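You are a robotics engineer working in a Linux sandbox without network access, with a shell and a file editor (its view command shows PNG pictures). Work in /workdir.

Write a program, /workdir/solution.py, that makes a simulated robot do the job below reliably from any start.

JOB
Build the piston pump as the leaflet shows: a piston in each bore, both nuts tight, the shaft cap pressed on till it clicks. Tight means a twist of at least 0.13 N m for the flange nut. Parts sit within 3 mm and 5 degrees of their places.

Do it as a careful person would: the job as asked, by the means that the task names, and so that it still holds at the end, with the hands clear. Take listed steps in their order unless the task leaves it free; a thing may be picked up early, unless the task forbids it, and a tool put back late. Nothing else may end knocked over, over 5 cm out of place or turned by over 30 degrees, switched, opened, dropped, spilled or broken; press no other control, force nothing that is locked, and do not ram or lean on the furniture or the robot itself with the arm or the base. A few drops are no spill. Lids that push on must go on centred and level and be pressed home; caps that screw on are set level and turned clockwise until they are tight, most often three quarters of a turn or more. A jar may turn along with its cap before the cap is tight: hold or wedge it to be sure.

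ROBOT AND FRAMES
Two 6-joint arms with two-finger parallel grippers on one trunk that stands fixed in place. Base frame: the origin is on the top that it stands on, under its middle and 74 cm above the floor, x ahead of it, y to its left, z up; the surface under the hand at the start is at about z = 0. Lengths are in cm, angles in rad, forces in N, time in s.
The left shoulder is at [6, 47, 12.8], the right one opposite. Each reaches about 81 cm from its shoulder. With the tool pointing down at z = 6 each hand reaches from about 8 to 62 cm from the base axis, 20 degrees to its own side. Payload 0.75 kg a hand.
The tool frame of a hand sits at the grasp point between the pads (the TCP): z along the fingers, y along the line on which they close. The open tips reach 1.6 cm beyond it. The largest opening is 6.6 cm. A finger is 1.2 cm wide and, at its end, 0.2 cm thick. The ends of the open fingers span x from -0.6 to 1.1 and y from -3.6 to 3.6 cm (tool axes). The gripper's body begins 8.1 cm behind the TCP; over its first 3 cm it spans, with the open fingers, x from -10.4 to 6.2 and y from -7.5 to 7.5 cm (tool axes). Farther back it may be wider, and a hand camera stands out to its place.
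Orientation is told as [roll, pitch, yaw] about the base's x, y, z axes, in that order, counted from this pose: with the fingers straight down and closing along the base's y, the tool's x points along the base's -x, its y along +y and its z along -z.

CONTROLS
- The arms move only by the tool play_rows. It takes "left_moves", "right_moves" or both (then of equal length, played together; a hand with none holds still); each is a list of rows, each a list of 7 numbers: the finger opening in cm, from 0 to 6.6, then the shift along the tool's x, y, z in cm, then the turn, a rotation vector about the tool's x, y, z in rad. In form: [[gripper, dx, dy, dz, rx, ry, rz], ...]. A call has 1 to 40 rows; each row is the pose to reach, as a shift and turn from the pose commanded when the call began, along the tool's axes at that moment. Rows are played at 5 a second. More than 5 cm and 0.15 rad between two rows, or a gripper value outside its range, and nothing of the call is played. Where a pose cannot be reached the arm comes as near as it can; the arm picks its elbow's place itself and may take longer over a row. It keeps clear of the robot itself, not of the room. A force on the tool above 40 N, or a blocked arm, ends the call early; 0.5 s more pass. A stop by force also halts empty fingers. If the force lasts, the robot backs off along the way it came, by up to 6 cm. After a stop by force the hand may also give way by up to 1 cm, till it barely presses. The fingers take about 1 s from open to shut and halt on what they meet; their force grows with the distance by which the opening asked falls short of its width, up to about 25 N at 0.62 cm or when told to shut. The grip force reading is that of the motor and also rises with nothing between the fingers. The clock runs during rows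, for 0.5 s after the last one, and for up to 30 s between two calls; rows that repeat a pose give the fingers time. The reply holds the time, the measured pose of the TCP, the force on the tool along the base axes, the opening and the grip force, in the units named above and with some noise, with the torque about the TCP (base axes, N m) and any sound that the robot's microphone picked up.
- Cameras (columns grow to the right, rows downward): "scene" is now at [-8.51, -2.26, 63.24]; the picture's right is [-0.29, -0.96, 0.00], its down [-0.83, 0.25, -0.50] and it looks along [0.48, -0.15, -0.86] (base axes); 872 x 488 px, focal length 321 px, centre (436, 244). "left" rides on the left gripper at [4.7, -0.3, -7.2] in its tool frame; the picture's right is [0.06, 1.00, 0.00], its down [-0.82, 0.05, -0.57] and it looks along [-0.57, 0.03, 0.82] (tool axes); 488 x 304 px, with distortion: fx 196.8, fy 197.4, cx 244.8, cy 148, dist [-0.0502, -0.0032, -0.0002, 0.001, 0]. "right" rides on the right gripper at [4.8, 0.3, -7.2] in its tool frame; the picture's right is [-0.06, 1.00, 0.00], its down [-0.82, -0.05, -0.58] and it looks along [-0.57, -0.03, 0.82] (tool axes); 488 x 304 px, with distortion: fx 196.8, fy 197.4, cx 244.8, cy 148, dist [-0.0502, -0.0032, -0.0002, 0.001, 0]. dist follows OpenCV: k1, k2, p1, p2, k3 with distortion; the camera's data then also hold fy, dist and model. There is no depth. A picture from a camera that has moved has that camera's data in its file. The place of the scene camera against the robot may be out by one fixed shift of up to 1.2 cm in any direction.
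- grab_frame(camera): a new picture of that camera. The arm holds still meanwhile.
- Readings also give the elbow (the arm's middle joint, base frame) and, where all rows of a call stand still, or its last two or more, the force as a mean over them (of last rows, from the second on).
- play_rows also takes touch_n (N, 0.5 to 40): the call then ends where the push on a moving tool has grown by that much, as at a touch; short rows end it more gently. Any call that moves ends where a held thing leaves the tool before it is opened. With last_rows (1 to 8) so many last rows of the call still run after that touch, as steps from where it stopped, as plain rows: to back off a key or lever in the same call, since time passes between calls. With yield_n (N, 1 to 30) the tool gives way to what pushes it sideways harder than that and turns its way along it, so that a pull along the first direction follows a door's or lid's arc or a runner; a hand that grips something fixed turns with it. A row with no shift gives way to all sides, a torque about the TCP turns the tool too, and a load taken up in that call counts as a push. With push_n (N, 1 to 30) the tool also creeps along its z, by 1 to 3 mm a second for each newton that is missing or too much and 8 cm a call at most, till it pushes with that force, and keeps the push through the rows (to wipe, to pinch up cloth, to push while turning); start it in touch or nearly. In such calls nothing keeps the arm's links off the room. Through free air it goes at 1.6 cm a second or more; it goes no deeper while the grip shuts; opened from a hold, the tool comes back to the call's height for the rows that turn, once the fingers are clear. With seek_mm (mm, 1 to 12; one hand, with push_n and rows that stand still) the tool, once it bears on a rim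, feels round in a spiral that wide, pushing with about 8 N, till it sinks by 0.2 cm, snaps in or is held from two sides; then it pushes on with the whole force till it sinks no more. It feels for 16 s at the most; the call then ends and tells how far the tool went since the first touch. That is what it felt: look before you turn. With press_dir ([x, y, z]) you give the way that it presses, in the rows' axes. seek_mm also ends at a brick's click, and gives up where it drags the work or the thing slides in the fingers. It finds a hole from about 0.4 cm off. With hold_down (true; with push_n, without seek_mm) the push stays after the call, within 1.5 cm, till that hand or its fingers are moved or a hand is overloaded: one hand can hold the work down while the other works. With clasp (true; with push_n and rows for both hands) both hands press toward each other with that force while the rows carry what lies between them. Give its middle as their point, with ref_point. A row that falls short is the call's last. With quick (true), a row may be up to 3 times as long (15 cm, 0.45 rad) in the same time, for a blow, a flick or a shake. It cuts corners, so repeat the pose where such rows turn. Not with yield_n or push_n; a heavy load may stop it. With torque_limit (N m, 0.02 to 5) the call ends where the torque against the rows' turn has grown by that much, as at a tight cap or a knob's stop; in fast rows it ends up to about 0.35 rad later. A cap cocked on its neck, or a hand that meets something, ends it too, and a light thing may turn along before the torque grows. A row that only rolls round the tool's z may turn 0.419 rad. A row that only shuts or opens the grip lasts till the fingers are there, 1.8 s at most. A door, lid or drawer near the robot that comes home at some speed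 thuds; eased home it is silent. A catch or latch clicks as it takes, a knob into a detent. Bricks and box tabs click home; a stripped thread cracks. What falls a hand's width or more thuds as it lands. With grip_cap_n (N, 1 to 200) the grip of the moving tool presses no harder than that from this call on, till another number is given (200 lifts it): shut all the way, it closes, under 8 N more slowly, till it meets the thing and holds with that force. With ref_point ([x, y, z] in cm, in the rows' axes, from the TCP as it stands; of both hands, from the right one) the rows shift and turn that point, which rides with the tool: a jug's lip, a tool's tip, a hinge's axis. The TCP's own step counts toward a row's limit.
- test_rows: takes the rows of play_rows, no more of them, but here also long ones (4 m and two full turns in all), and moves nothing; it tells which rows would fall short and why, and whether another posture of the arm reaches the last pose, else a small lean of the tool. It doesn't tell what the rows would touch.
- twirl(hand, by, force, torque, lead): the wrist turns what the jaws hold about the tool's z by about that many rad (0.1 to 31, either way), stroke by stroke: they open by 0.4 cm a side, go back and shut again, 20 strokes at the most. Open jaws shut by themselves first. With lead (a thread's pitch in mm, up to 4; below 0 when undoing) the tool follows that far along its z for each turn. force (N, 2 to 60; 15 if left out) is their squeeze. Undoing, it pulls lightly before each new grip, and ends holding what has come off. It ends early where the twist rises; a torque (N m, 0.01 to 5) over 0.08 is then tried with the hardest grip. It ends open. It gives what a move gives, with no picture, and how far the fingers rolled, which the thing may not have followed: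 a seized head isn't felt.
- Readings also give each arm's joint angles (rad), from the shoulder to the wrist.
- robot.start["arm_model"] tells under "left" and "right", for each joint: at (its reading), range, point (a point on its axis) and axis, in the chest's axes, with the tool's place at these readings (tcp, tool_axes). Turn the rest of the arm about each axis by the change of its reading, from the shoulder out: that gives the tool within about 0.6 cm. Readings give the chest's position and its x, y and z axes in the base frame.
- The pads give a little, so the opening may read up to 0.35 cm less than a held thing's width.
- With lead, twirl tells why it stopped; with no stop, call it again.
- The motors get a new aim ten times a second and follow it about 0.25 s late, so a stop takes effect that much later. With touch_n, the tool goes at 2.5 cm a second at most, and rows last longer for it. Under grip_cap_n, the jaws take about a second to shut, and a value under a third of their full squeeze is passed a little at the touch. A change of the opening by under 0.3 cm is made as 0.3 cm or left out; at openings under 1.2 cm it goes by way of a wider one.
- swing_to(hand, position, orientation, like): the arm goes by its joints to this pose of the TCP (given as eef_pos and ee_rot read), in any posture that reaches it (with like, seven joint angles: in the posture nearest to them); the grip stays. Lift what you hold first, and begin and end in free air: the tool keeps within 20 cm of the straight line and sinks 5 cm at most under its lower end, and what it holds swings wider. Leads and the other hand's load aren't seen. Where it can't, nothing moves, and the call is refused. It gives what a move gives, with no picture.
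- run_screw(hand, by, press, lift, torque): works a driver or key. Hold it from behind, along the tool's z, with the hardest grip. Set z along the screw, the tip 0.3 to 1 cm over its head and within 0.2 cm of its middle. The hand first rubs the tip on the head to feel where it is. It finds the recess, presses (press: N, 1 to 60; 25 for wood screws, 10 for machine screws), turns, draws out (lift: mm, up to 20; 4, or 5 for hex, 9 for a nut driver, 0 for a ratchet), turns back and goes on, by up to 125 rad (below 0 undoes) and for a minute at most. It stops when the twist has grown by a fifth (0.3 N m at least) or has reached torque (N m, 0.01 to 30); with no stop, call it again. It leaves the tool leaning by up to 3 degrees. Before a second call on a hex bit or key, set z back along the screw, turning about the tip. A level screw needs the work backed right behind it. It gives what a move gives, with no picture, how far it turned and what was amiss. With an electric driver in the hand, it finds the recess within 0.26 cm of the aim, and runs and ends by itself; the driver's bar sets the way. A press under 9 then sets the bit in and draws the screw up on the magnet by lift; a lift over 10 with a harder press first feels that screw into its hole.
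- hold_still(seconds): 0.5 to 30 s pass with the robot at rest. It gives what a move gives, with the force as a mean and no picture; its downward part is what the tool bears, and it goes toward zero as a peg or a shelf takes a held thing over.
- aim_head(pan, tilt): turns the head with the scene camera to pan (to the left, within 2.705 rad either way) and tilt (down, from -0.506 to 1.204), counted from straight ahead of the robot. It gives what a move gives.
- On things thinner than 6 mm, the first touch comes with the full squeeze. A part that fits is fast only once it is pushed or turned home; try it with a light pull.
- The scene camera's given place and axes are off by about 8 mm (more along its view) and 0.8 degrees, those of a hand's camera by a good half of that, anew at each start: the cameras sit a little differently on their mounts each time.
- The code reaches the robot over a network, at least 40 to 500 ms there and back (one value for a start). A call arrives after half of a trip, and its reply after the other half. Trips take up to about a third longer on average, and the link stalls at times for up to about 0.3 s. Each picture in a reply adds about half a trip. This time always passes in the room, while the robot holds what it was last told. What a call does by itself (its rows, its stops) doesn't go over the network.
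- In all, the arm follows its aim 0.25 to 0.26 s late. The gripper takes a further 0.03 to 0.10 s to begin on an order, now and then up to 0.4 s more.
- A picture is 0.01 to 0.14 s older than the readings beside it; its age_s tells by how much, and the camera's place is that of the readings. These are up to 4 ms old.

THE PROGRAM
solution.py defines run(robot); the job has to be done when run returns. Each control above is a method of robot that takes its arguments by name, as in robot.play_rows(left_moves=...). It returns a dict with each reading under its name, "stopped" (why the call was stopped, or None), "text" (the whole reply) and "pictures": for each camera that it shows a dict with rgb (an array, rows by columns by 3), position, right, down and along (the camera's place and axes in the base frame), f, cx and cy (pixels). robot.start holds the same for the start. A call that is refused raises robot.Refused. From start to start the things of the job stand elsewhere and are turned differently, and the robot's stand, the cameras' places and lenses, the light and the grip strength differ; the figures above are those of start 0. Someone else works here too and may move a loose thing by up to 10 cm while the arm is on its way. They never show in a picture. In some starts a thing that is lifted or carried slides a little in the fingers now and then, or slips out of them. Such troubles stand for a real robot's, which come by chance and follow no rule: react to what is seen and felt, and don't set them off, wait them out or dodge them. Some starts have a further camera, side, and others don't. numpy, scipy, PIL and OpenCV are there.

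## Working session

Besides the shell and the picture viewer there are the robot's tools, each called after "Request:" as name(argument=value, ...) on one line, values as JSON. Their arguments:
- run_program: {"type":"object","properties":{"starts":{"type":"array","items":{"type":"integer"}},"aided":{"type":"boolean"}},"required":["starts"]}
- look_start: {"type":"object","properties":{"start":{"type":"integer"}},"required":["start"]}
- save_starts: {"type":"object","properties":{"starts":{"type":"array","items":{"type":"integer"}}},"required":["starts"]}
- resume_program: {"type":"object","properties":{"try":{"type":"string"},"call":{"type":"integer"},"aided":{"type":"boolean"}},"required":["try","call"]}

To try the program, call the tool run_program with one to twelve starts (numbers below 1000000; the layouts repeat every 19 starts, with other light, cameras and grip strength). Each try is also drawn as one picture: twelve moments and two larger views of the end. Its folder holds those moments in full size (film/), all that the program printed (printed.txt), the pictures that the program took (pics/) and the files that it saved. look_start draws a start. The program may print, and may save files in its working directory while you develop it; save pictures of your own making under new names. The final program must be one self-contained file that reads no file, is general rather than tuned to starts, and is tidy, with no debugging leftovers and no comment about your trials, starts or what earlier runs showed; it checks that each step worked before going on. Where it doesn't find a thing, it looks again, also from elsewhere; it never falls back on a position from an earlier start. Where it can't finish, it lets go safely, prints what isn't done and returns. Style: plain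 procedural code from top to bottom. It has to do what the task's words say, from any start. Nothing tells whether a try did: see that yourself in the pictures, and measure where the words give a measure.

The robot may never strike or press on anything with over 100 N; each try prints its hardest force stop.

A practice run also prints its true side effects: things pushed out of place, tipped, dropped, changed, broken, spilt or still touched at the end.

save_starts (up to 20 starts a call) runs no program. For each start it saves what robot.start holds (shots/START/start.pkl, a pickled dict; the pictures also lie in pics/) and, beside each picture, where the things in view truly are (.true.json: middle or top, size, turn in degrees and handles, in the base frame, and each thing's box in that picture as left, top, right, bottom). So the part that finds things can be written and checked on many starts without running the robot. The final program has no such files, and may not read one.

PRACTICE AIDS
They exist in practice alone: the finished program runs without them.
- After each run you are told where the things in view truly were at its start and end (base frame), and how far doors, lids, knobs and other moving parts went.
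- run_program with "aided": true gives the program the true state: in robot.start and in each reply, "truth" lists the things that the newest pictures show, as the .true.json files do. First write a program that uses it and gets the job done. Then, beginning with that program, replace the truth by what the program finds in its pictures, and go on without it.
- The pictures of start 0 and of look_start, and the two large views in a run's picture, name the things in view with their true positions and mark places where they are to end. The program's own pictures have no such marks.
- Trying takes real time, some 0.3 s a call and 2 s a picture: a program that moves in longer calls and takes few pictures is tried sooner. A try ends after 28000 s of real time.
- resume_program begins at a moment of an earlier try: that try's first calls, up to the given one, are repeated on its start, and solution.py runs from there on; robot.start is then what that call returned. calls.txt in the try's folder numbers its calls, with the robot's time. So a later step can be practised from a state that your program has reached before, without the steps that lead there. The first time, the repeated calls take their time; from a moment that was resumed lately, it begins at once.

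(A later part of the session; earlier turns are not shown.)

View /workdir/runs/092_start174/film.png

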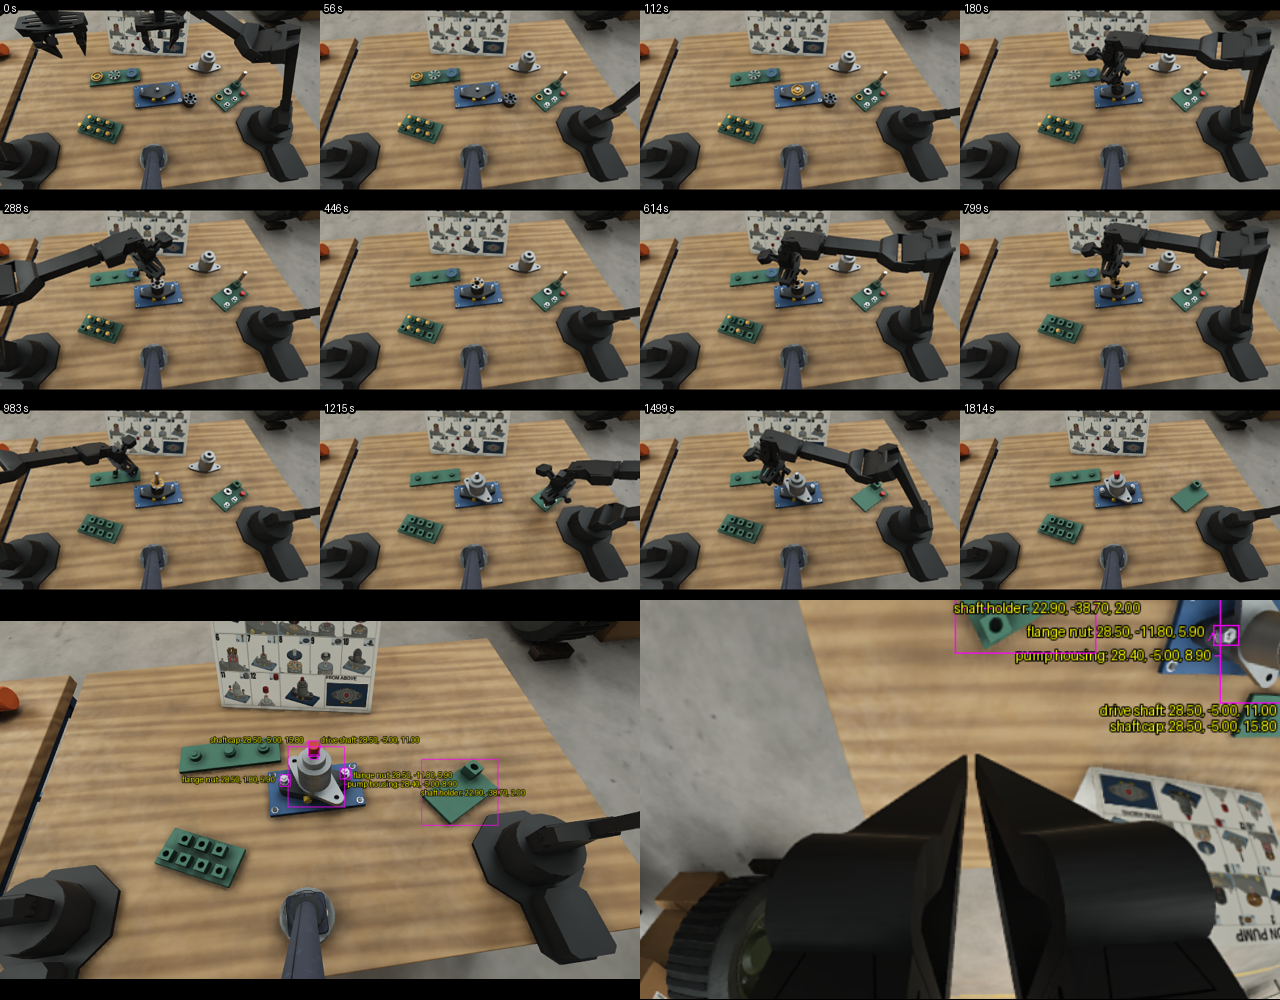

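```bash
cd /workdir/dev; cat src/g_work.py
```

```text
# ---------------------------------------------------------------- taking and putting

IN_GRIP = np.array([0.05, 0.03, 0.06, 0.012, 0.03, 0.015])
SAGGED = (0.03, 0.03, 0.6, 0.005, 0.005, 0.005)
SLID = (0.03, 0.03, 2.0, 0.01, 0.01, 0.01)
SLIPPED = (0.3, 0.03, 0.5, 0.02, 0.2, 0.06)
IN_PLACE = np.array([0.05, 0.05, 0.03, 0.008, 0.008, 0.03])
ASKEW = (0.25, 0.25, 0.4, 0.08, 0.08, 0.1)
PLAY = {'shaft': (0.5, 0.5, 1, 2.5, 2.5, 1), 'piston': (1.5, 1.5, 2, 8, 8, 0.1), 'nut': (1, 1, 2, 3, 3, 3)}
# How far the loose parts of the pump may shift whenever it is touched.
WOBBLE = {'barrel': (0.025, 0.025, 0, 0, 0, 0.015), 'collar': (0.02, 0.02, 0, 0, 0, 0),
          'retainer': (0.025, 0.025, 0, 0.004, 0.004, 0.06), 'shaft': (0.025, 0.025, 0, 0.005, 0.005, 0.015)}
# How far a part is pushed past what stops it.
OVERSHOOT = {'valve plate': 0.7, 'thrust plate': 0.7, 'piston': 1.15, 'bearing': 2.6, 'nut': 0.8, 'cap': 2.0}
# How far a part may be left to slide down its guide by itself.
DROPS = {'thrust plate': 0.5}
# The opening at which the fingertips press the bearing on either side of the shaft, and the lean at which it wedges.
STRADDLE, COCKED = 2.3, 0.15
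SOCKETS = {'piston rack': 1.8, 'shaft rack': 2.8}
# Where to aim, try after try, ahead and aside of a seat: the camera tells least well how far ahead a part is.
RETRIES = ((0, 0), (-0.1, 0), (0.1, 0), (0, 0.1), (0, -0.1), (-0.2, 0), (0.2, 0))
# A place for a part: what carries it, its pose on that, the height over it at which it meets the first rim, and the
# height at which it is let go if it is then pressed or screwed home.
Seat = namedtuple('Seat', 'carrier pose gate release', defaults=[0])


def resting_pose(name):
    pose = pose_of(name)
    return pose if lean_of(pose) > 0.12 else levelled(pose)


def seat_pose(seat):
    return levelled(pose_of(seat.carrier)) @ seat.pose


def off_seat(name, seat):
    return inv(seat.pose) @ relative(name, seat.carrier)[0]


def tops_of(names):
    return np.array([moved(pose_of(name), np.array([0, 0, part_of(name).height])) for name in names])


def on_pump(name):
    return name in BODIES and BODIES[name]['parent'] in ('base', 'barrel')


def refit_round(view, seat):
    """Fits what carries a seat, and on the pump also the parts that guide the next ones."""
    if seat.carrier in RACKS:
        track(view, seat.carrier, NUDGED)
    else:
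        guides = 'retainer' if on_pump('retainer') else 'collar', 'barrel', 'shaft', 'housing'
        for name in ('base', *filter(on_pump, guides)):
            # Without its tip, the shaft's flanks say next to nothing about how it leans.
            if name != 'shaft' or visible_edges(view, name)[0][:, 2].max(initial=0) > 10.7:
                fit(view, name, 0.5)


def loosen_pump():
    for name in filter(on_pump, WOBBLE):
        loosen(name, WOBBLE[name])


def check_place(hand, name):
    """Makes sure that a part still stands where it was seen."""
    view, parent = look(hand), BODIES[name]['parent']
    fit(view, hand + ' fingers')
    if parent in RACKS and visible_edges(view, parent)[1] > 0.2 and not track(view, parent, NUDGED):
        raise Mishap(parent)
    if not track(view, name, NUDGED * (0.4 if parent else 1)) and not has_toppled(name):
        raise Mishap(name)


def check_hold(name, share, seat=None):
    """Sees how a part sits in the fingers, and where it is against its seat."""
    view, pose = look(BODIES[name]['parent']), pose_of(name)
    if seat:
        refit_round(view, seat)
    pads = inv(BODIES[name]['pose']) @ frame(TIP - (0, 0, part_of(name).depth))
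    loosen(name, about(pads, IN_GRIP * share))
    shifts = [about(inv(pose) @ frame(pose[:3, 3]), SAGGED), about(pads, SLIPPED)]
    return track(view, name, *shifts, *[SLID] * (name == 'shaft'))


def take(name, hand, grip):
    arm, part = ARMS[hand], part_of(name)

    def above(height):
        return raised(resting_pose(name) @ grip, height)
    clear = 1.3 if is_lying(pose_of(name)) else part.height - part.pinch + part.depth
    arm['opening'], STATE['aimed'] = part.opening, above(0)
    # A tilted hand has to stand back to see the part.
    height, pointing = max(clear + 3.2, SAFE_HEIGHT - moved(above(0), TIP)[2]), above(0)[:3, 2]
    back = max(0, height / -pointing[2] - 4 / (norm(pointing[:2]) + 1e-6)) * (above(0)[2, 0] < 0)
    travel(hand, frame(pointing * (-back, -back, 0)) @ above(height))
    check_place(hand, name)
    if back:
        travel(hand, above(clear + 3.2))
    use_trim(hand, 'take', BODIES[name]['parent'] or name)
    dive(hand, above(clear + 1.0), TIP)
    check_place(hand, name)
    line_up(hand, above(0.08), TIP, 0.11, max(2.2, clear + 1))
    set_grip(hand, 0)
    if abs(arm['width'] + 0.1 - part.width) > 0.33:
        raise Mishap(name)
    held = inv(pose_of(hand)) @ pose_of(name)
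    place_body(name, hand, frame((0, -moved(held, np.array([0, 0, part.pinch]))[1], 0)) @ held, np.zeros(6))
    arm['held'] = name
    STATE['stock'].discard(name)
    if strain(name, hand, pose_of(hand)) > 2.5:
        heave(hand)
    else:
        slide(hand, raised(pose_of(hand), 4.0), 1.0)
    check_hold(name, 1)


def aim(name, seat, height):
    """The tool's pose that holds a part this high over its seat, in line with what guides it there."""
    pose = raised(seat_pose(seat), height)
    if seat.carrier == 'barrel' and on_pump('shaft'):
        shaft = pose_of('shaft')
        pose[:2, 3] = (shaft[:3, 3] + shaft[:3, 2] * min(10.8, pose[2, 3] - shaft[2, 3]))[:2]
    elif seat.carrier == 'barrel' and name == 'retainer':
        pose[:2, 3] = pose_of('collar')[:2, 3]
    elif seat.carrier == 'barrel' and kind_of(name) == 'piston':
        holes = moved(pose_of('retainer'), np.array([(*polar(BORE_CIRCLE, k * TURN / 7), 0.4) for k in range(7)]))
        pose[:2, 3] += 0.7 * (holes[norm(holes - pose[:3, 3], axis=1).argmin()] - pose[:3, 3])[:2]
    return pose @ inv(BODIES[name]['pose'])


def foot_of(name):
    return BODIES[name]['pose'][:3, 3]


def retainer_tilt(name):
    """The retainer rocks on its collar under the lightest touch, so its tilt tells when a piston bears on it."""
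    view, cov = look(BODIES[name]['parent']), STATE['cov'].copy()
    x, y = relative(name, 'retainer')[0][:2, 3]
    pivot = upright(yaw=np.arctan2(y, x)) @ upright(1.49)
    loosen('retainer', about(pivot, (0.04, 0.04, 0.005, 0.02, 0.1, 0.03)))
    found = best_fit(view, 'retainer')
    STATE['cov'] = cov
    if found['merit'] < 0.4:
        return 1.0
    return twist(inv(relative('retainer', view['camera'])[0] @ pivot) @ found['pose'] @ pivot)[4]


def stand_piston(name, seat):
    """Sets a piston's foot into the mouth of its hole. The arm's own creep does the last millimetres."""
    hand, goal = BODIES[name]['parent'], aim(name, seat, seat.release)
    outward = np.array([*polar(0.2, bearing_from(hand, goal[:3, 3])), 1])
    line_up(hand, frame(0.3 * outward) @ goal, foot_of(name), 0.055)
    for _ in range(10):
        height = -miss(hand, goal, foot_of(name))[2]
        if height < -0.06 or height < 0.14 and retainer_tilt(name) > 0.03:
            break
        wait(np.clip((height - 0.1) * 20, 1, 4))


def has_entered(name, seat, lean):
    """Whether a part is on its seat, or far enough in to be pressed or screwed home."""
    off, lead_in = off_seat(name, seat), 0.35 if name == 'bearing' else 0.55
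    highest = max(seat.release + 0.33, min(seat.gate - lead_in, seat.release + 2.4) if seat.release else 0)
    return norm(off[:2, 3]) < 0.4 + 0.04 * (seat.pose @ off)[2, 3] and off[2, 3] < highest and lean_of(off) < lean


def bears_on_rim(name, seat, attempt):
    """Whether a flat part or a piston has landed on the rim. Pushing would only turn it in the fingers."""
    sinks = {'piston': 0.18, 'bearing': 0.135 - 0.015 * attempt, **dict.fromkeys(RACKS['plate rack'], 0.27)}
    return seat.carrier and off_seat(name, seat)[2, 3] > seat.gate - sinks.get(kind_of(name), -np.inf)


def size_up(name, seat):
    """Brings a part over its seat for a look at both. The bearing is held a little past the shaft, whose tip it would hide."""
    travel(BODIES[name]['parent'], aim(name, seat, headroom(name, seat) + 3.0) @ frame((-2.0 * (name == 'bearing'), 0, 0)))
    check_hold(name, 0.25, seat)


def insert(name, seat):
    """Lines a part up over the first rim on its way, dives through it and goes on down."""
    hand, bottom, gripped = BODIES[name]['parent'], max(seat.release, 0.1), BODIES[name]['pose']
    # The arm gives way forward under load. That frees a ring that was aimed short, and jams one that went too far.
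    short = {'piston': 0, 'retainer': 0, 'bearing': 0.07}.get(kind_of(name), 0.035)
    for attempt, (ahead, aside) in enumerate(RETRIES):
        offset = frame(about_z(bearing_from(hand, pose_of(name)[:3, 3])) @ (ahead - short, aside, 0))
        line_up(hand, offset @ aim(name, seat, seat.gate + 0.3), foot_of(name), 0.07 if seat.gate else 0.3)
        entry = offset @ aim(name, seat, max(seat.gate - 0.6, bottom - 0.05))
        dive(hand, entry, foot_of(name), learn=False)
        for _ in range(3 * (name != 'bearing')):
            if bears_on_rim(name, seat, attempt):
                sway(hand, entry, foot_of(name))
        pushed = off_seat(name, seat)[2, 3] > bottom + 0.1 and name != 'retainer' and not bears_on_rim(name, seat, attempt)
        if pushed:
            overshoot = OVERSHOOT.get(kind_of(name), 1.2) * (1 + 0.08 * attempt)
            push_down(hand, offset @ aim(name, seat, bottom), foot_of(name), overshoot)
            ease(hand)
        sure = check_hold(name, 0.5) or off_seat(name, seat)[2, 3] < bottom + 0.2
        if sure and has_entered(name, seat._replace(pose=raised(seat.pose, DROPS.get(name, 0))), 0.15):
            return
        # A bearing that was pushed may have wedged. Pulled back, it would take the shaft along.
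        if pushed and name == 'bearing':
            return
        slide(hand, raised(pose_of(hand), seat.gate + 1.2 - off_seat(name, seat)[2, 3]), 1.0)
        get_in_step(hand)
        loosen_pump()
        if not check_hold(name, 1, seat) or lean_of(inv(gripped) @ BODIES[name]['pose']) > 0.3:
            break
        if not in_range(motor_angles(hand, aim(name, seat, seat.gate + 2.5))):
            break
        if name == 'bearing':
            size_up(name, seat)
    raise Mishap(name)


def let_go(hand, opening, rise):
    ARMS[hand]['held'], height = None, pose_of(hand)[2, 3]
    set_grip(hand, opening)
    slide(hand, raised(pose_of(hand), rise + max(0, height - pose_of(hand)[2, 3])), 1.0)


def headroom(name, seat):
    """How high over its seat a part has to come in: the housing passes over the whole shaft."""
    return 12.4 if name == 'housing' and seat.carrier else seat.gate


def check_rest(hand, name, seat):
    """Sees how a part has come to rest."""
    view = look(hand)
    if seat.carrier:
        fit(view, 'base' if on_pump(name) else seat.carrier, 0.5)
    seen = track(view, name, ASKEW)
    refit_round(view, seat)
    return seen and off_seat(name, seat)[2, 3] > -0.5


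def put(name, seat):
    hand, entry = BODIES[name]['parent'], headroom(name, seat)
    STATE['aimed'] = None
    size_up(name, seat)
    STATE['aimed'] = aim(name, seat, seat.release)
    use_trim(hand, 'put', kind_of(name), seat.carrier)
    dive(hand, aim(name, seat, entry + 0.9), foot_of(name))
    check_hold(name, 0 if kind_of(name) == 'piston' else 0.25, seat)
    if entry > seat.gate:
        lower(hand, aim(name, seat, seat.gate + 1.0), 0.6)
        check_hold(name, 0.25, seat)
    if kind_of(name) == 'piston' and seat.release > seat.gate - 0.5:
        stand_piston(name, seat)
    else:
        insert(name, seat)
    height = max(seat.release, off_seat(name, seat)[2, 3] - 0.15) if seat.release else 0
    doubt = IN_PLACE * PLAY.get(kind_of(name), 1) if seat.carrier else (0.3, 0.3, 0.02, 0.002, 0.002, 0.05)
    place_body(name, seat.carrier, raised(seat.pose, height), doubt)
    part = part_of(name)
    let_go(hand, part.opening, part.height - part.pinch + 3)
    loosen_pump()
    seen = seat.release or check_rest(hand, name, seat)
    if entry - height > 4.5:
        slide(hand, raised(pose_of(hand), entry - height - 2), 1.0)
    if not seen:
        raise Mishap(name)


def carry(name, seat):
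    """Takes a part to a seat with one hand, if one can reach both. Tells whether it could."""
    cost, hand, grip, turn = plan_move(name, resting_pose(name), seat)
    if cost < np.inf:
        take(name, hand, grip)
        put(name, seat._replace(pose=seat.pose @ turn))
    return cost < np.inf


def free_spots(name):
    """Poses on the table with room round them. Those that are roomy and near to both arms come first."""
    solids, corners, spots = obstacles([name])[1:], corners_of(name)[::3], []
    for position in grid(np.arange(14, 57, 3), np.arange(-42, 43, 3), (0,)):
        for yaw in (0, TURN / 4) if part_of(name).symmetry == 2 else (0,):
            spot = upright(*position, yaw)
            room = clearance(moved(spot, corners), solids)
            if norm(position) > 20 and room > 1.5:
                spots.append((max(range_from(hand, position) for hand in HANDS) - 4 * room, spot))
    return [spot for _, spot in sorted(spots, key=lambda spot: spot[0])]


def hand_over(name, seat):
    """Stands a part on the table, at the place from which it is taken on to its seat most easily. Tells whether it could."""
    ways = []
    for spot in free_spots(name):
        cost = plan_move(name, resting_pose(name), Seat(None, spot, 0))[0]
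        cost += plan_move(name, spot, seat)[0] if cost < np.inf else 0
        ways += [(cost, spot)] if cost < np.inf else []
        if len(ways) == 6:
            break
    return bool(ways) and carry(name, Seat(None, min(ways, key=lambda way: way[0])[1], 0))


def rake(name):
    """Draws a fallen part that cannot be gripped toward the open table, with the tips of the shut fingers."""
    if BODIES[name]['parent'] or name in STATE['stock']:
        return
    corners, solids = moved(pose_of(name), corners_of(name)), obstacles([name])[1:]
    way = max((np.array([*polar(3, angle), 0]) for angle in SPINS),
              key=lambda step: clearance(corners + step / 6, solids) + 0.3 * clearance(corners + step, solids))
    middle = middle_of(name, pose_of(name))
    top = corners[np.argsort(norm(corners - middle, axis=1))[:len(corners) // 3], 2].max()
    hand, (tool,) = easiest([[tool_pose((*middle[:2], top), heading, tilt) @ frame(-TIP)]
                             for heading in SPINS[::3] for tilt in (*NEAR_TILTS, 0.6, 0.75)], 4, 0, [name])
    ARMS[hand]['opening'] = 0
    travel(hand, raised(tool, 4))
    use_trim(hand, 'rake')
    line_up(hand, raised(tool, 0.5), TIP, 0.15)
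    lower(hand, raised(tool, -0.5))
    slide(hand, frame(way) @ raised(tool, -0.5), 0.5)
    slide(hand, raised(pose_of(hand), 3), 1.0)


def bring_out(name):
    """Brings a part that lies awkwardly into the open, gripped anywhere along it if it can be gripped at all."""
    source = pose_of(name)
    tools = [[source @ upright(z=-back) @ grip_on(name, source, spin, side * tilt)]
             for spin, side, tilt in grid(SPINS, (-1, 1), (1.0, 1.3, 1.6, 1.9, 2.15))
             for back in ((0, 2, 3.6) if kind_of(name) in SLIM else (0,))]
    try:
        hand, (tool,) = easiest(tools, 4, part_of(name).opening, [name])
    except Mishap:
        rake(name)
    else:
        take(name, hand, inv(source) @ tool)
    recover(name)


def socket_for(name):
    """A free socket for a slim part, if its rack is known."""
    rack = rack_of(name)
    return kind_of(name) in SLIM and rack in BODIES and Seat(rack, vacancies(name)[0], SOCKETS[rack])


def stand_up(name, seat):
    """Stands a part up that has toppled: a slim one in its socket, any other on the table."""
    if kind_of(name) not in SLIM and hand_over(name, seat):
        lose(name)
    elif not socket_for(name) or not carry(name, socket_for(name)):
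        bring_out(name)


def level(name, seat):
    """Rights a ring that has wedged askew on the shaft: one fingertip presses its high side until the other meets it too."""
    pose = pose_of(name)
    top, downhill = middle_of(name, pose) + (0, 0, part_of(name).height / 2), np.arctan2(pose[1, 2], pose[0, 2])
    hand, (tool,) = easiest([[tool_pose(top, downhill + side * turn, tilt) @ frame(-TIP)]
                             for side, turn, tilt in grid((1, -1), (1.25, 1.57, 1.9), TILTS)], 3.6, STRADDLE, [name])
    ARMS[hand]['opening'], on_base = STRADDLE, inv(pose_of('base')) @ tool
    travel(hand, raised(tool, 3.6))
    refit_round(look(hand), seat)
    use_trim(hand, 'level')
    line_up(hand, raised(pose_of('base') @ on_base, 1.2), TIP, 0.1)
    push_down(hand, raised(pose_of('base') @ on_base, -0.3), TIP, 3.2)
    slide(hand, raised(pose_of(hand), top[2] + 3.6 - moved(pose_of(hand), TIP)[2]), 1.0)
    loosen_pump()
    lose(name)


def grounded(tool, points):
    return raised(tool, 0.1 - moved(tool, points)[:, 2].min())


def ways_to_lay(hand, points, solids):
    """Some poses of the tool, with their costs, that lay a slim part where it can be stood up in its socket."""
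    name, here, ways = ARMS[hand]['held'], pose_of(hand), []
    for spot in free_spots(name):
        for spin in SPINS[::3]:
            tool = grounded(spot @ upright(yaw=spin) @ frame(-here[:3, 3]) @ here, points)
            cost = awkwardness(hand, tool, 3, points, solids) if clearance(moved(tool, points), solids[1:]) > 1.5 else np.inf
            cost += plan_move(name, tool @ BODIES[name]['pose'], socket_for(name))[0] if cost < np.inf else 0
            ways += [(cost, tool)] if cost < np.inf else []
        if len(ways) > 24:
            break
    return ways


def ways_to_stand(hand, points, solids):
    """Poses of the tool, with their costs, that set a part on the table as upright as the arm can hold it."""
    name, here = ARMS[hand]['held'], pose_of(hand)
    tools = [grounded(tool_pose(spot[:3, 3], bearing_from(hand, spot[:3, 3]), tilt), points)
             for spot in free_spots(name)[::2] for tilt in (*FAR_TILTS, -0.3, -0.6, -0.8)]
    return [(awkwardness(hand, tool, 3, points, solids) + 0.03 * norm((tool - here)[:3, 3])
             + 6 * lean_of(tool @ BODIES[name]['pose']), tool) for tool in tools]


def set_down(hand):
    name = ARMS[hand]['held']
    solids, points = obstacles([name]), np.vstack([hull_points(ARMS[hand]['width'] + 1), held_points(hand)])
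    ways = is_lying(pose_of(name)) and socket_for(name) and ways_to_lay(hand, points, solids)
    tool = min(ways or ways_to_stand(hand, points, solids), key=lambda way: way[0])[1]
    travel(hand, raised(tool, 4))
    use_trim(hand, 'set down')
    push_down(hand, tool, TIP, 0.7)
    ease(hand)


def recover(name):
    """Gets the hand clear after a mishap, and forgets the thing that it happened to."""
    hand = STATE['busy'] or 'left'
    print(f'The {name}', 'has slipped out.' if has_let_slip(hand) else 'has to be found again.')
    if STATE['aimed'] is not None:
        STATE['shunned'], STATE['aimed'] = STATE['shunned'] + [STATE['aimed']], None
    if ARMS[hand]['held'] and not has_let_slip(hand):
        try:
            set_down(hand)
        except Mishap:
            pass
    lose(name)
    if name in STATE['stock'] and rack_of(name):
        STATE['stock'].discard(name)
        lose(rack_of(name))
    let_go(hand, max(ARMS[hand]['opening'], min(OPEN, ARMS[hand]['width'] + 1.2)), 4.0)
    loosen_pump()


def is_seated(name, seat):
    turn = wrapped(yaw_of(off_seat(name, seat)), TURN / part_of(name).symmetry)
    turned = abs(turn) > {'valve plate': 0.055, 'retainer': 0.08}.get(name, TURN)
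    lean = {'piston': 0.2, 'bearing': COCKED}.get(kind_of(name), 0.09)
    return on_pump(name) and not turned and has_entered(name, seat, lean)


def install(name, seat):
    """Brings a part to its seat, from wherever it is or gets to."""
    STATE['shunned'], finds = [], []
    for _ in range(14):
        try:
            if name not in BODIES:
                find(name, seat, [place for k, place in enumerate(finds) if is_near(place, finds[:k], 2)])
                finds += [] if BODIES[name]['parent'] else [middle_of(name, pose_of(name))]
            if is_seated(name, seat):
                return
            if STATE['shunned'] and on_pump('shaft') and seat.carrier == 'barrel':
                refit_round(look_at(tops_of(['shaft'])[0], 6), seat)
            if is_lying(pose_of(name)):
                stand_up(name, seat)
            elif name == 'bearing' and on_pump(name) and lean_of(off_seat(name, seat)) >= COCKED:
                level(name, seat)
            elif not carry(name, seat) and not hand_over(name, seat):
                rake(name)
                recover(name)
        except Mishap as mishap:
            recover(mishap.args[0])
    raise Stuck(f'the {name} could not be brought to its place')
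```

```bash
cd /workdir/runs; ls -l --time-style=full-iso -d 091_*/film.png 092_*/film.png | awk '{print $7,$9}' | sort | sed -n '1p;4p;5p;$p'; cd 092_start174; python3 - <<'E'
import cv2,numpy as np,glob
fs=[f for f in sorted(glob.glob('pics/*.png')) if 585<=int(f[5:8])<=690]
ims=[]
for f in fs:
    im=cv2.imread(f); cv2.putText(im,f[5:],(3,14),0,0.5,(0,255,255),1); ims.append(im)
ims=ims[:20]; ims+=[0*ims[0]]*(-len(ims)%4)
cv2.imwrite('/tmp/a.png',np.vstack([np.hstack(ims[k:k+4]) for k in range(0,len(ims),4)]))
E
```

```text
00:00:00.000000000 091_start111/film.png
00:00:00.000000000 091_start158/film.png
00:00:00.000000000 092_start164/film.png
00:00:00.000000000 092_start175/film.png
```

View /tmp/a.png

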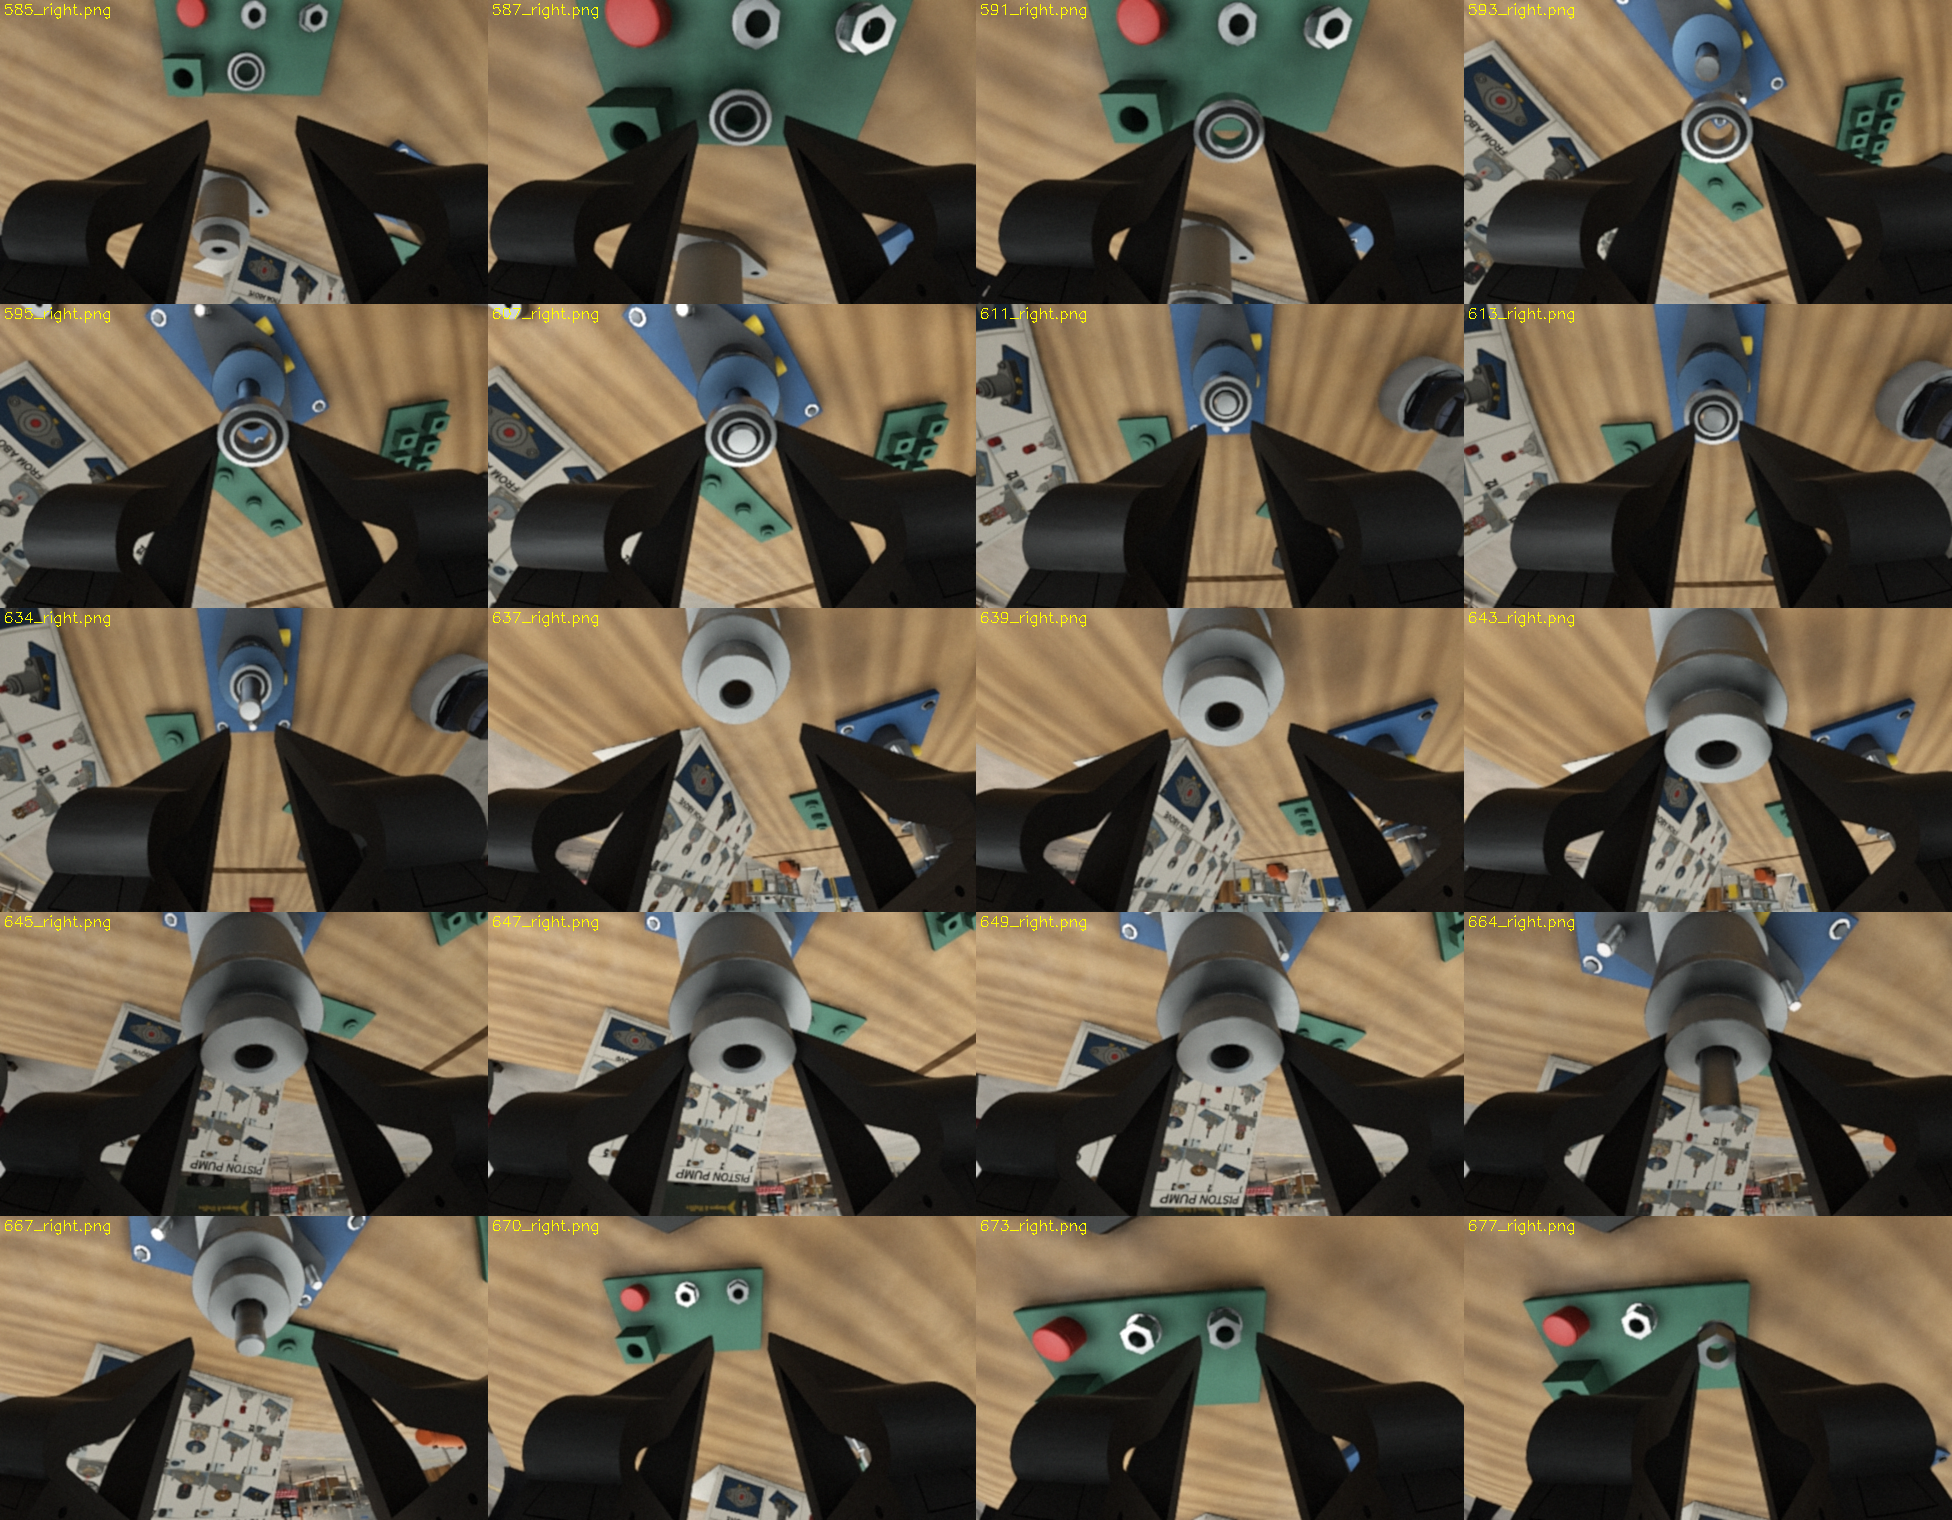

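View /workdir/runs/092_start175/film.png

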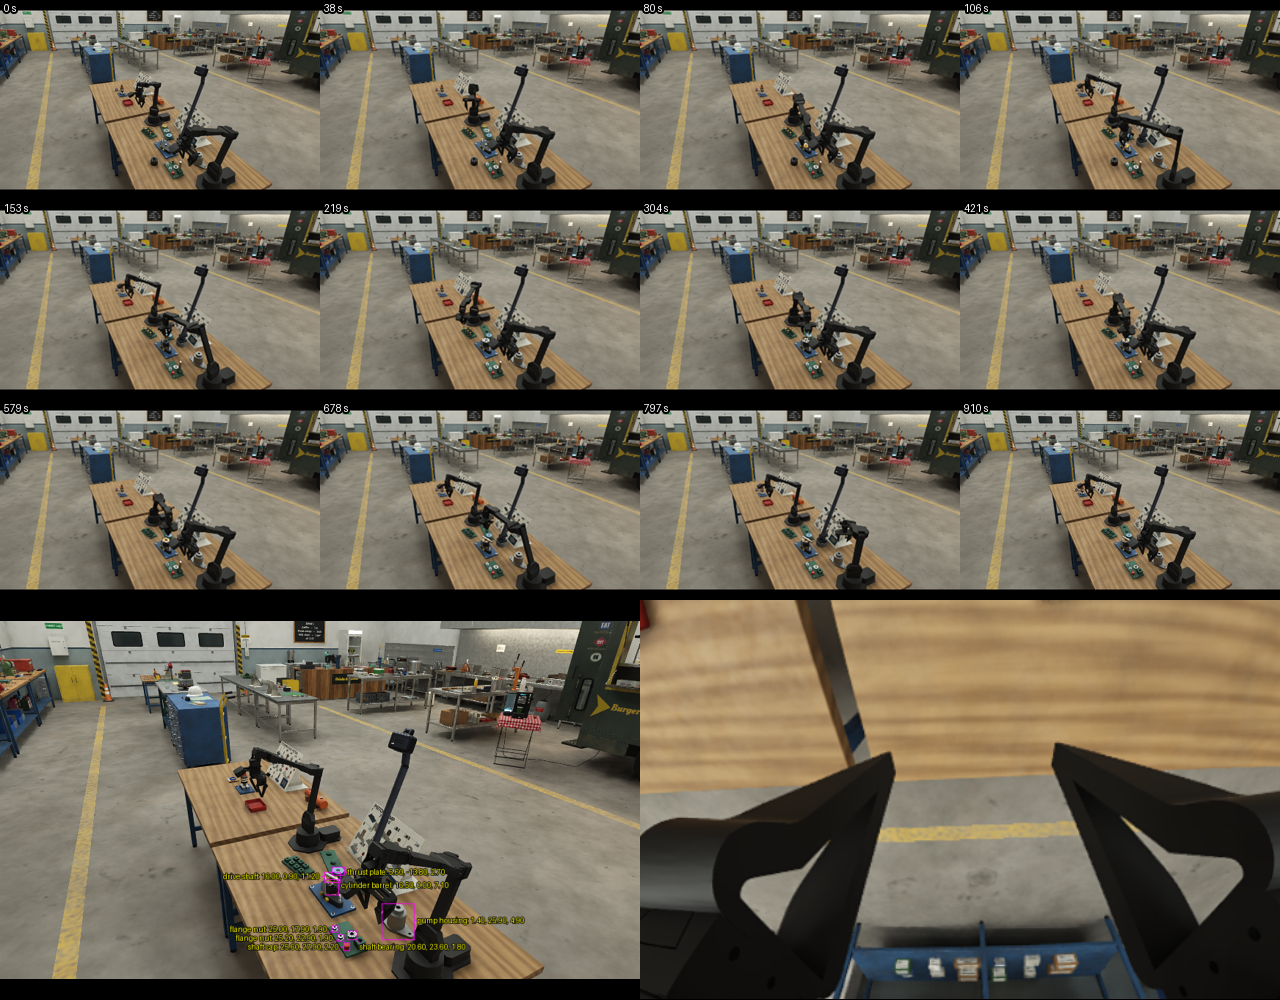

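```bash
cd /workdir; printf 'def run(robot):\n    print(robot.start["t"])\n' > solution.py
```

```text
(no output)
```

Request:
resume_program(try="092_start174", call=1)

```text
start 174: the program ran to its end; ended at 4 s after 0 calls; force stops 0; side effects: none; picture: runs/093_start174/film.png
truly, at the start (base frame, cm): valve plate middle [41.5, 23.5, 2.7], turned -90.0 degrees; cylinder barrel middle [22.5, -19.0, 2.5], turned -109.0 degrees; guide collar middle [22.3, -32.8, 1.9], turned -62.0 degrees; retainer plate middle [41.6, 15.0, 2.6], turned -90.0 degrees; piston middle [15.8, 27.2, 3.6], turned -115.0 degrees; piston middle [14.2, 23.6, 3.6], turned -115.0 degrees; piston middle [12.5, 20.0, 3.6], turned -115.0 degrees; piston middle [10.8, 16.3, 3.6], turned -115.0 degrees; piston middle [18.6, 23.7, 3.6], turned -115.0 degrees; piston middle [17.0, 20.1, 3.6], turned -115.0 degrees; piston middle [15.3, 16.5, 3.6], turned -115.0 degrees; drive shaft middle [27.4, -42.5, 6.6], turned -62.0 degrees; thrust plate middle [41.6, 6.5, 2.7], turned -90.0 degrees; shaft bearing middle [24.7, -37.7, 1.8], turned -62.0 degrees; pump housing middle [41.8, -31.8, 4.9], turned -98.0 degrees; flange nut middle [18.1, -35.0, 1.9], turned -62.0 degrees
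truly, at the end (base frame, cm): valve plate middle [41.5, 23.5, 2.7], turned -90.0 degrees; cylinder barrel middle [22.5, -19.0, 2.5], turned -109.0 degrees; guide collar middle [22.3, -32.8, 1.9], turned -62.0 degrees; retainer plate middle [41.6, 15.0, 2.6], turned -90.0 degrees; piston middle [15.8, 27.2, 3.6], turned -115.0 degrees; piston middle [14.2, 23.6, 3.6], turned -115.0 degrees; piston middle [12.5, 20.0, 3.6], turned -115.0 degrees; piston middle [10.8, 16.3, 3.6], turned -115.0 degrees; piston middle [18.6, 23.7, 3.6], turned -115.0 degrees; piston middle [17.0, 20.1, 3.6], turned -115.0 degrees; piston middle [15.3, 16.5, 3.6], turned -115.0 degrees; drive shaft middle [27.4, -42.5, 6.6], turned -62.0 degrees; thrust plate middle [41.6, 6.5, 2.7], turned -90.0 degrees; shaft bearing middle [24.7, -37.7, 1.8], turned -62.0 degrees; pump housing middle [41.8, -31.8, 4.9], turned -98.0 degrees; flange nut middle [18.1, -35.0, 1.9], turned -62.0 degrees
3.6
```

```bash
cd /workdir; cp dev/final_v20.py solution.py; cat dev/src/d_find.py
```

```text
# ---------------------------------------------------------------- finding things

ON_TABLE = (5, 5, 0.02, 0.001, 0.001, 0.3)
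IN_RACK = (0.05, 0.05, 0.02, 0.005, 0.005, 0.05)
SEATED = (0.06, 0.06, 0.03, 0.015, 0.015, 0.2)
GUIDED = (0.06, 0.06, 0.25, 0.012, 0.012, 0.2)
PERCHED = (0.08, 0.08, 0.15, 0.07, 0.07, 0.2)
WEDGED = (0.1, 0.1, 0.1, 0.25, 0.25, 0.01)
NUDGED = np.array([0.5, 0.5, 0.02, 0.003, 0.003, 0.08])
PAINTED = {'base': ('blue', 22, 12), 'plate rack': ('green', 25, 8), 'piston rack': ('green', 17, 8.4),
           'shaft rack': ('green', 16, 9)}
HUES = {'green': (80, 185), 'blue': (195, 240)}
LANDMARKS = (*PAINTED, 'barrel', 'housing')


def camera_of(view):
    return true_tool(view['hand'], view['q']) @ BODIES[view['camera']]['pose']


def on_plane(view, pixels, height):
    camera = pose_of(view['camera'])
    rays = np.c_[(pixels - view['centre']) / view['focal'], np.ones(len(pixels))] @ camera[:3, :3].T
    return camera[:3, 3] + rays * (height - camera[2, 3]) / np.minimum(rays[:, 2:], -0.01)


def in_work_area(points, margin=0):
    reach = np.min([norm(points[..., :2] - arm['shoulder'][:2], axis=-1) for arm in ARMS.values()], 0)
    return (reach < 76 + margin) & (np.abs(points[..., 1]) < 62)


def painted(view, colour):
    hue, saturation, value = cv2.split(cv2.cvtColor(np.maximum(view['image'], 0), cv2.COLOR_RGB2HSV))
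    mask = (hue > HUES[colour][0]) & (hue < HUES[colour][1]) & (saturation > 0.2) & (value > 35) & (view['valid'] > 0)
    return mask.astype(np.uint8)


def ends_painted(view, name, pose):
    """From -1 to 1: whether a rack's paint reaches to its ends and no farther. By their edges alone, the sockets of a
    rack that is turned round and shifted can fit nearly as well."""
    colour, length, width = PAINTED[name]
    mask, across = painted(view, colour).astype(np.float32), np.linspace(-0.4, 0.4, 7) * width
    inside, outside = (moved(pose, grid(np.array([-1, 1]) * (length / 2 + beyond), across, (z,)))
                       for beyond, z in ((-0.6, 1.2), (0.8, 0)))
    return sample(mask, project(view, inside)[None]).mean() - sample(mask, project(view, outside)[None]).mean()


def patches(view, colour):
    """Patches of a paint as rectangles on the table: middle, direction, length and width."""
    mask = cv2.morphologyEx(painted(view, colour), cv2.MORPH_CLOSE, np.ones((3, 3)))
    found = []
    for contour in cv2.findContours(mask, cv2.RETR_EXTERNAL, cv2.CHAIN_APPROX_NONE)[0]:
        points = on_plane(view, contour[:, 0], 1.2)
        if cv2.contourArea(contour) > 150 and in_work_area(points).all():
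            middle, sides, angle = cv2.minAreaRect(points[:, :2].astype(np.float32))
            if 4 < min(sides) < 18 and 8 < max(sides) < 31:
                found.append((np.array(middle), np.radians(angle + 90 * (sides[1] > sides[0])), max(sides), min(sides)))
    return found


def drop_body(name):
    for child in children(name):
        drop_body(child)
    STATE['spare'].append(BODIES.pop(name)['slot'])


def lose(name):
    """Forgets a thing that is not where it was, but not where to begin looking for it."""
    STATE['leads'] = [lead for lead in STATE['leads'] if lead[1] != name]
    if name in BODIES:
        STATE['last_seen'].update(dict.fromkeys([name, *children(name)], pose_of(name)[:3, 3]))
        drop_body(name)


def enter(name, pose):
    """Enters a thing that stands on the table, a rack together with its parts."""
    place_body(name, None, pose, ON_TABLE)
    for part, position in RACKS.get(name, {}).items():
        if part in STATE['stock']:
            place_body(part, name, frame(position), IN_RACK)


def choose(view, guesses):
    """Tries (name, pose) guesses on a picture and keeps the best, if it is good and clearly the best at its place.
    Guesses that are nearly good enough become leads for a closer look."""
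    results = []
    for name, pose in guesses:
        enter(name, pose)
        found = best_fit(view, name, (0.6, 0.6, 0.6, 0.03, 0.03, 0.05))
        drop_body(name)
        if found['merit'] > 0.38 and found['share'] > 0.6:
            bonus = 0.2 * ends_painted(view, name, found['pose']) if name in RACKS else 0
            results.append((found['merit'] + bonus, name, pose, found))
    results.sort(key=lambda result: -result[0])
    for rank, name, pose, found in results[:1]:
        rivals = [other[0] for other in results if name in RACKS and norm(twist(inv(found['pose']) @ other[3]['pose'])) > 1.5]
        if found['merit'] > 0.5 and rank > max(rivals, default=0) + 0.08:
            enter(name, pose)
            take_in(name, view['camera'], found['pose'], found['cov'])
    STATE['leads'] += [(rank, name, pose[:3, 3]) for rank, name, pose, _ in results if name not in BODIES]


def seen_at(view, points, spots):
    """A body's points in the camera's frame, for each (x, y, z, yaw) spot in the room at which it may stand."""
    flat = np.exp(1j * spots[:, 3:]) * (points[:, 0] + 1j * points[:, 1])
    return moved(inv(camera_of(view)), np.dstack([flat.real, flat.imag, points[:, 2] + 0 * flat.real]) + spots[:, None, :3])


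def agreement(view, edges, spots, blur):
    """How well the picture bears out these edges at each spot."""
    scores = [[]]
    for first in range(0, len(spots), 4000):
        points, ahead = (seen_at(view, edges[:, :3] + step * edges[:, 3:], spots[first:first + 4000]) for step in (0, 0.1))
        pixels = project(view, points)
        along = project(view, ahead) - pixels
        weights = -doubled(along / (norm(along, axis=2, keepdims=True) + 1e-9))
        scores.append(((sample(edge_field(view, blur), pixels) * weights).sum(2) * (points[..., 2] > 2)).mean(1))
    return np.concatenate(scores)


def circles_of(edges):
    """The edges that stay the same as a part turns about its axis."""
    return edges[(np.abs((edges[:, :2] * edges[:, 3:5]).sum(1)) < 1e-6) & (edges[:, 5] == 0)]


def round_guesses(view, name, height=0.0):
    """Where on the table a round part may stand, judged by the circles on top of it."""
    rows, columns = np.mgrid[8:view['image'].shape[0] - 8:1.5, 8:view['image'].shape[1] - 8:1.5]
    edges = np.vstack(pieces_of(shape_of_kind(name), 'edge'))
    top = edges[:, 2].max()
    circles = circles_of(edges[edges[:, 2] > 0.75 * top])
    points = on_plane(view, np.c_[columns.ravel(), rows.ravel()], height + top)
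    points = points[in_work_area(points) & (norm(points - pose_of(view['camera'])[:3, 3], axis=1) < 70)]
    spots = np.c_[points[:, :2], np.full(len(points), height), np.zeros(len(points))]
    circles = circles[::1 + len(circles) // 60]
    scores = agreement(view, circles, spots, 0.8)
    guesses = []
    while len(guesses) < 6 and scores.max(initial=0) > 0.2:
        spot = spots[scores.argmax()]
        scores[norm(spots - spot, axis=1) < 1.5] = 0
        turned = spot + np.outer(np.arange(0, TURN / part_of(name).symmetry, 0.06), (0, 0, 0, 1))
        guesses.append(upright(*turned[agreement(view, edges[edges[:, 2] > 0], turned, 0.8).argmax()]))
    return guesses


def shape_of_kind(name):
    return SHAPES[kind_of(name)]


def places_of(names):
    return [pose_of(name)[:3, 3] for name in names if name in BODIES]


def is_near(point, places, distance):
    return any(norm(place[:2] - point[:2]) < distance for place in places)


def is_taken(point, name):
    """Whether something other than this thing stands at a place on the table."""
    return clearance(np.array([[*point[:2], 0.5]]), obstacles([name, 'leaflet'])[1:]) < 1


def survey(view):
    """Fits the things that are known and looks for the others."""
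    loose = [name for name in LANDMARKS if name in BODIES and BODIES[name]['parent'] is None]
    shares = {name: visible_edges(view, name)[1] for name in loose}
    for name in sorted(loose, key=lambda known: (known not in PAINTED, -shares[known])):
        plain = shares[name] > 0.75 and norm(relative(name, view['camera'])[0][:3, 3]) < 55
        if shares[name] > 0.4 and not fit(view, name, 0.42) and plain and name != 'base' and not track(view, name, NUDGED):
            lose(name)
    for colour in HUES:
        for middle, direction, length, width in patches(view, colour):
            names = [name for name, paint in PAINTED.items() if paint[0] == colour]
            missing = [name for name in names if name not in BODIES and not is_near(middle, places_of(names), 8)]
            # From above, the retainer on its rack looks like the barrel.
            if missing and 'barrel' in STATE['stock'] and is_near(middle, places_of(['barrel']), 5):
                drop_body('barrel')
            choose(view, [(name, upright(*middle, 0, direction + flip) @ upright(shift))
                          for name in missing for flip in (0, np.pi) for shift in (-2, 0, 2)
                          if -1.5 < length - PAINTED[name][1] < 3 and -1.2 < width - PAINTED[name][2] < 4])
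            STATE['leads'] += [(0.3, name, np.array([*middle, 0])) for name in missing]
    for name in ('barrel', 'housing'):
        if name in loose and name in BODIES and name in STATE['stock'] and is_taken(pose_of(name)[:3, 3], name):
            drop_body(name)
        if name not in BODIES:
            choose(view, [(name, pose) for pose in round_guesses(view, name) if not is_taken(pose[:3, 3], name)])


def print_map(view):
    """Positive where the picture shows printed paper, negative on bare floor and on colours."""
    _, saturation, value = cv2.split(cv2.cvtColor(np.maximum(view['image'], 0), cv2.COLOR_RGB2HSV))
    busy = cv2.blur((norm(view['fields'][0], axis=2) > 0.55).astype(np.float32), (13, 13))
    grey = np.clip((0.32 - cv2.GaussianBlur(saturation, (0, 0), 1.5)) / 0.06, 0, 1)
    rating = grey * np.clip(busy * 5 - 0.2, -0.2, 1) - (1 - grey)
    return cv2.GaussianBlur((rating * (value > 50) * view['valid']).astype(np.float32), (0, 0), 3)


def find_leaflet(views):
    """Finds the leaflet's stand, so that the arms can keep clear of it. It stands behind the pump's base."""
    base = pose_of('base')
    spots = np.mgrid[-45:46:2.5, 10:61:2.5, 0:1, -0.8:0.81:0.1].reshape(4, -1).T
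    spots = np.c_[moved(base, spots[:, :3]), spots[:, 3] + yaw_of(base)]
    face = np.array([(x, 15.3 * up, 26.4 * up) for x in np.linspace(-19, 19, 6) for up in (0.08, 0.36, 0.64, 0.92)])
    edges = np.vstack(pieces_of(SHAPES['leaflet'], 'edge'))
    maps = [print_map(view) for view in views]
    for blur, keep, scatter in ((0, 100, 2.0), (4, 60, 1.2), (2.5, 20, 0.6), (1.5, 10, 0.3), (0.8, 1, 0)):
        scores = 0
        for view, printed in zip(views, maps):
            points = seen_at(view, face, spots)
            scores += (sample(printed, project(view, points)) * (points[..., 2] > 2)).mean(1)
            scores += 1.5 * agreement(view, edges, spots, blur) if blur else 0
        spots = np.repeat(spots[np.argsort(-scores)[:keep]], 2000 // keep, 0)
        spots += RANDOM.standard_normal(spots.shape) * (1, 1, 0, 0.04) * scatter
    if scores.max() > 0.4:
        place_body('leaflet', 'base', inv(base) @ upright(*spots[0]), np.full(6, 1e-4))
    return scores.max() > 0.4


def face_base(views):
    """The base's outline is the same either way round. Its yellow ports tell its front."""
    ports = np.array([(x, y, 2.4) for x in (-2.1, 2.1) for y in (-4.9, -4.5, -4.1)])
    front = 0
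    for view in views:
        for side in (1, -1):
            points = moved(inv(camera_of(view)) @ pose_of('base'), ports * (1, side, 1))
            red, green, blue = sample(view['image'], project(view, points)[None])[0].T
            front += side * np.sum(np.maximum(2 * green - red - blue - 25, 0) * (red > green) * (points[:, 2] > 2))
    if front < 0:
        slot, signs = BODIES['base']['slot'], np.array([-1, -1, 1, -1, -1, 1])
        BODIES['base']['pose'] = BODIES['base']['pose'] @ upright(yaw=np.pi)
        STATE['cov'][slot, :] *= signs[:, None]
        STATE['cov'][:, slot] *= signs
```

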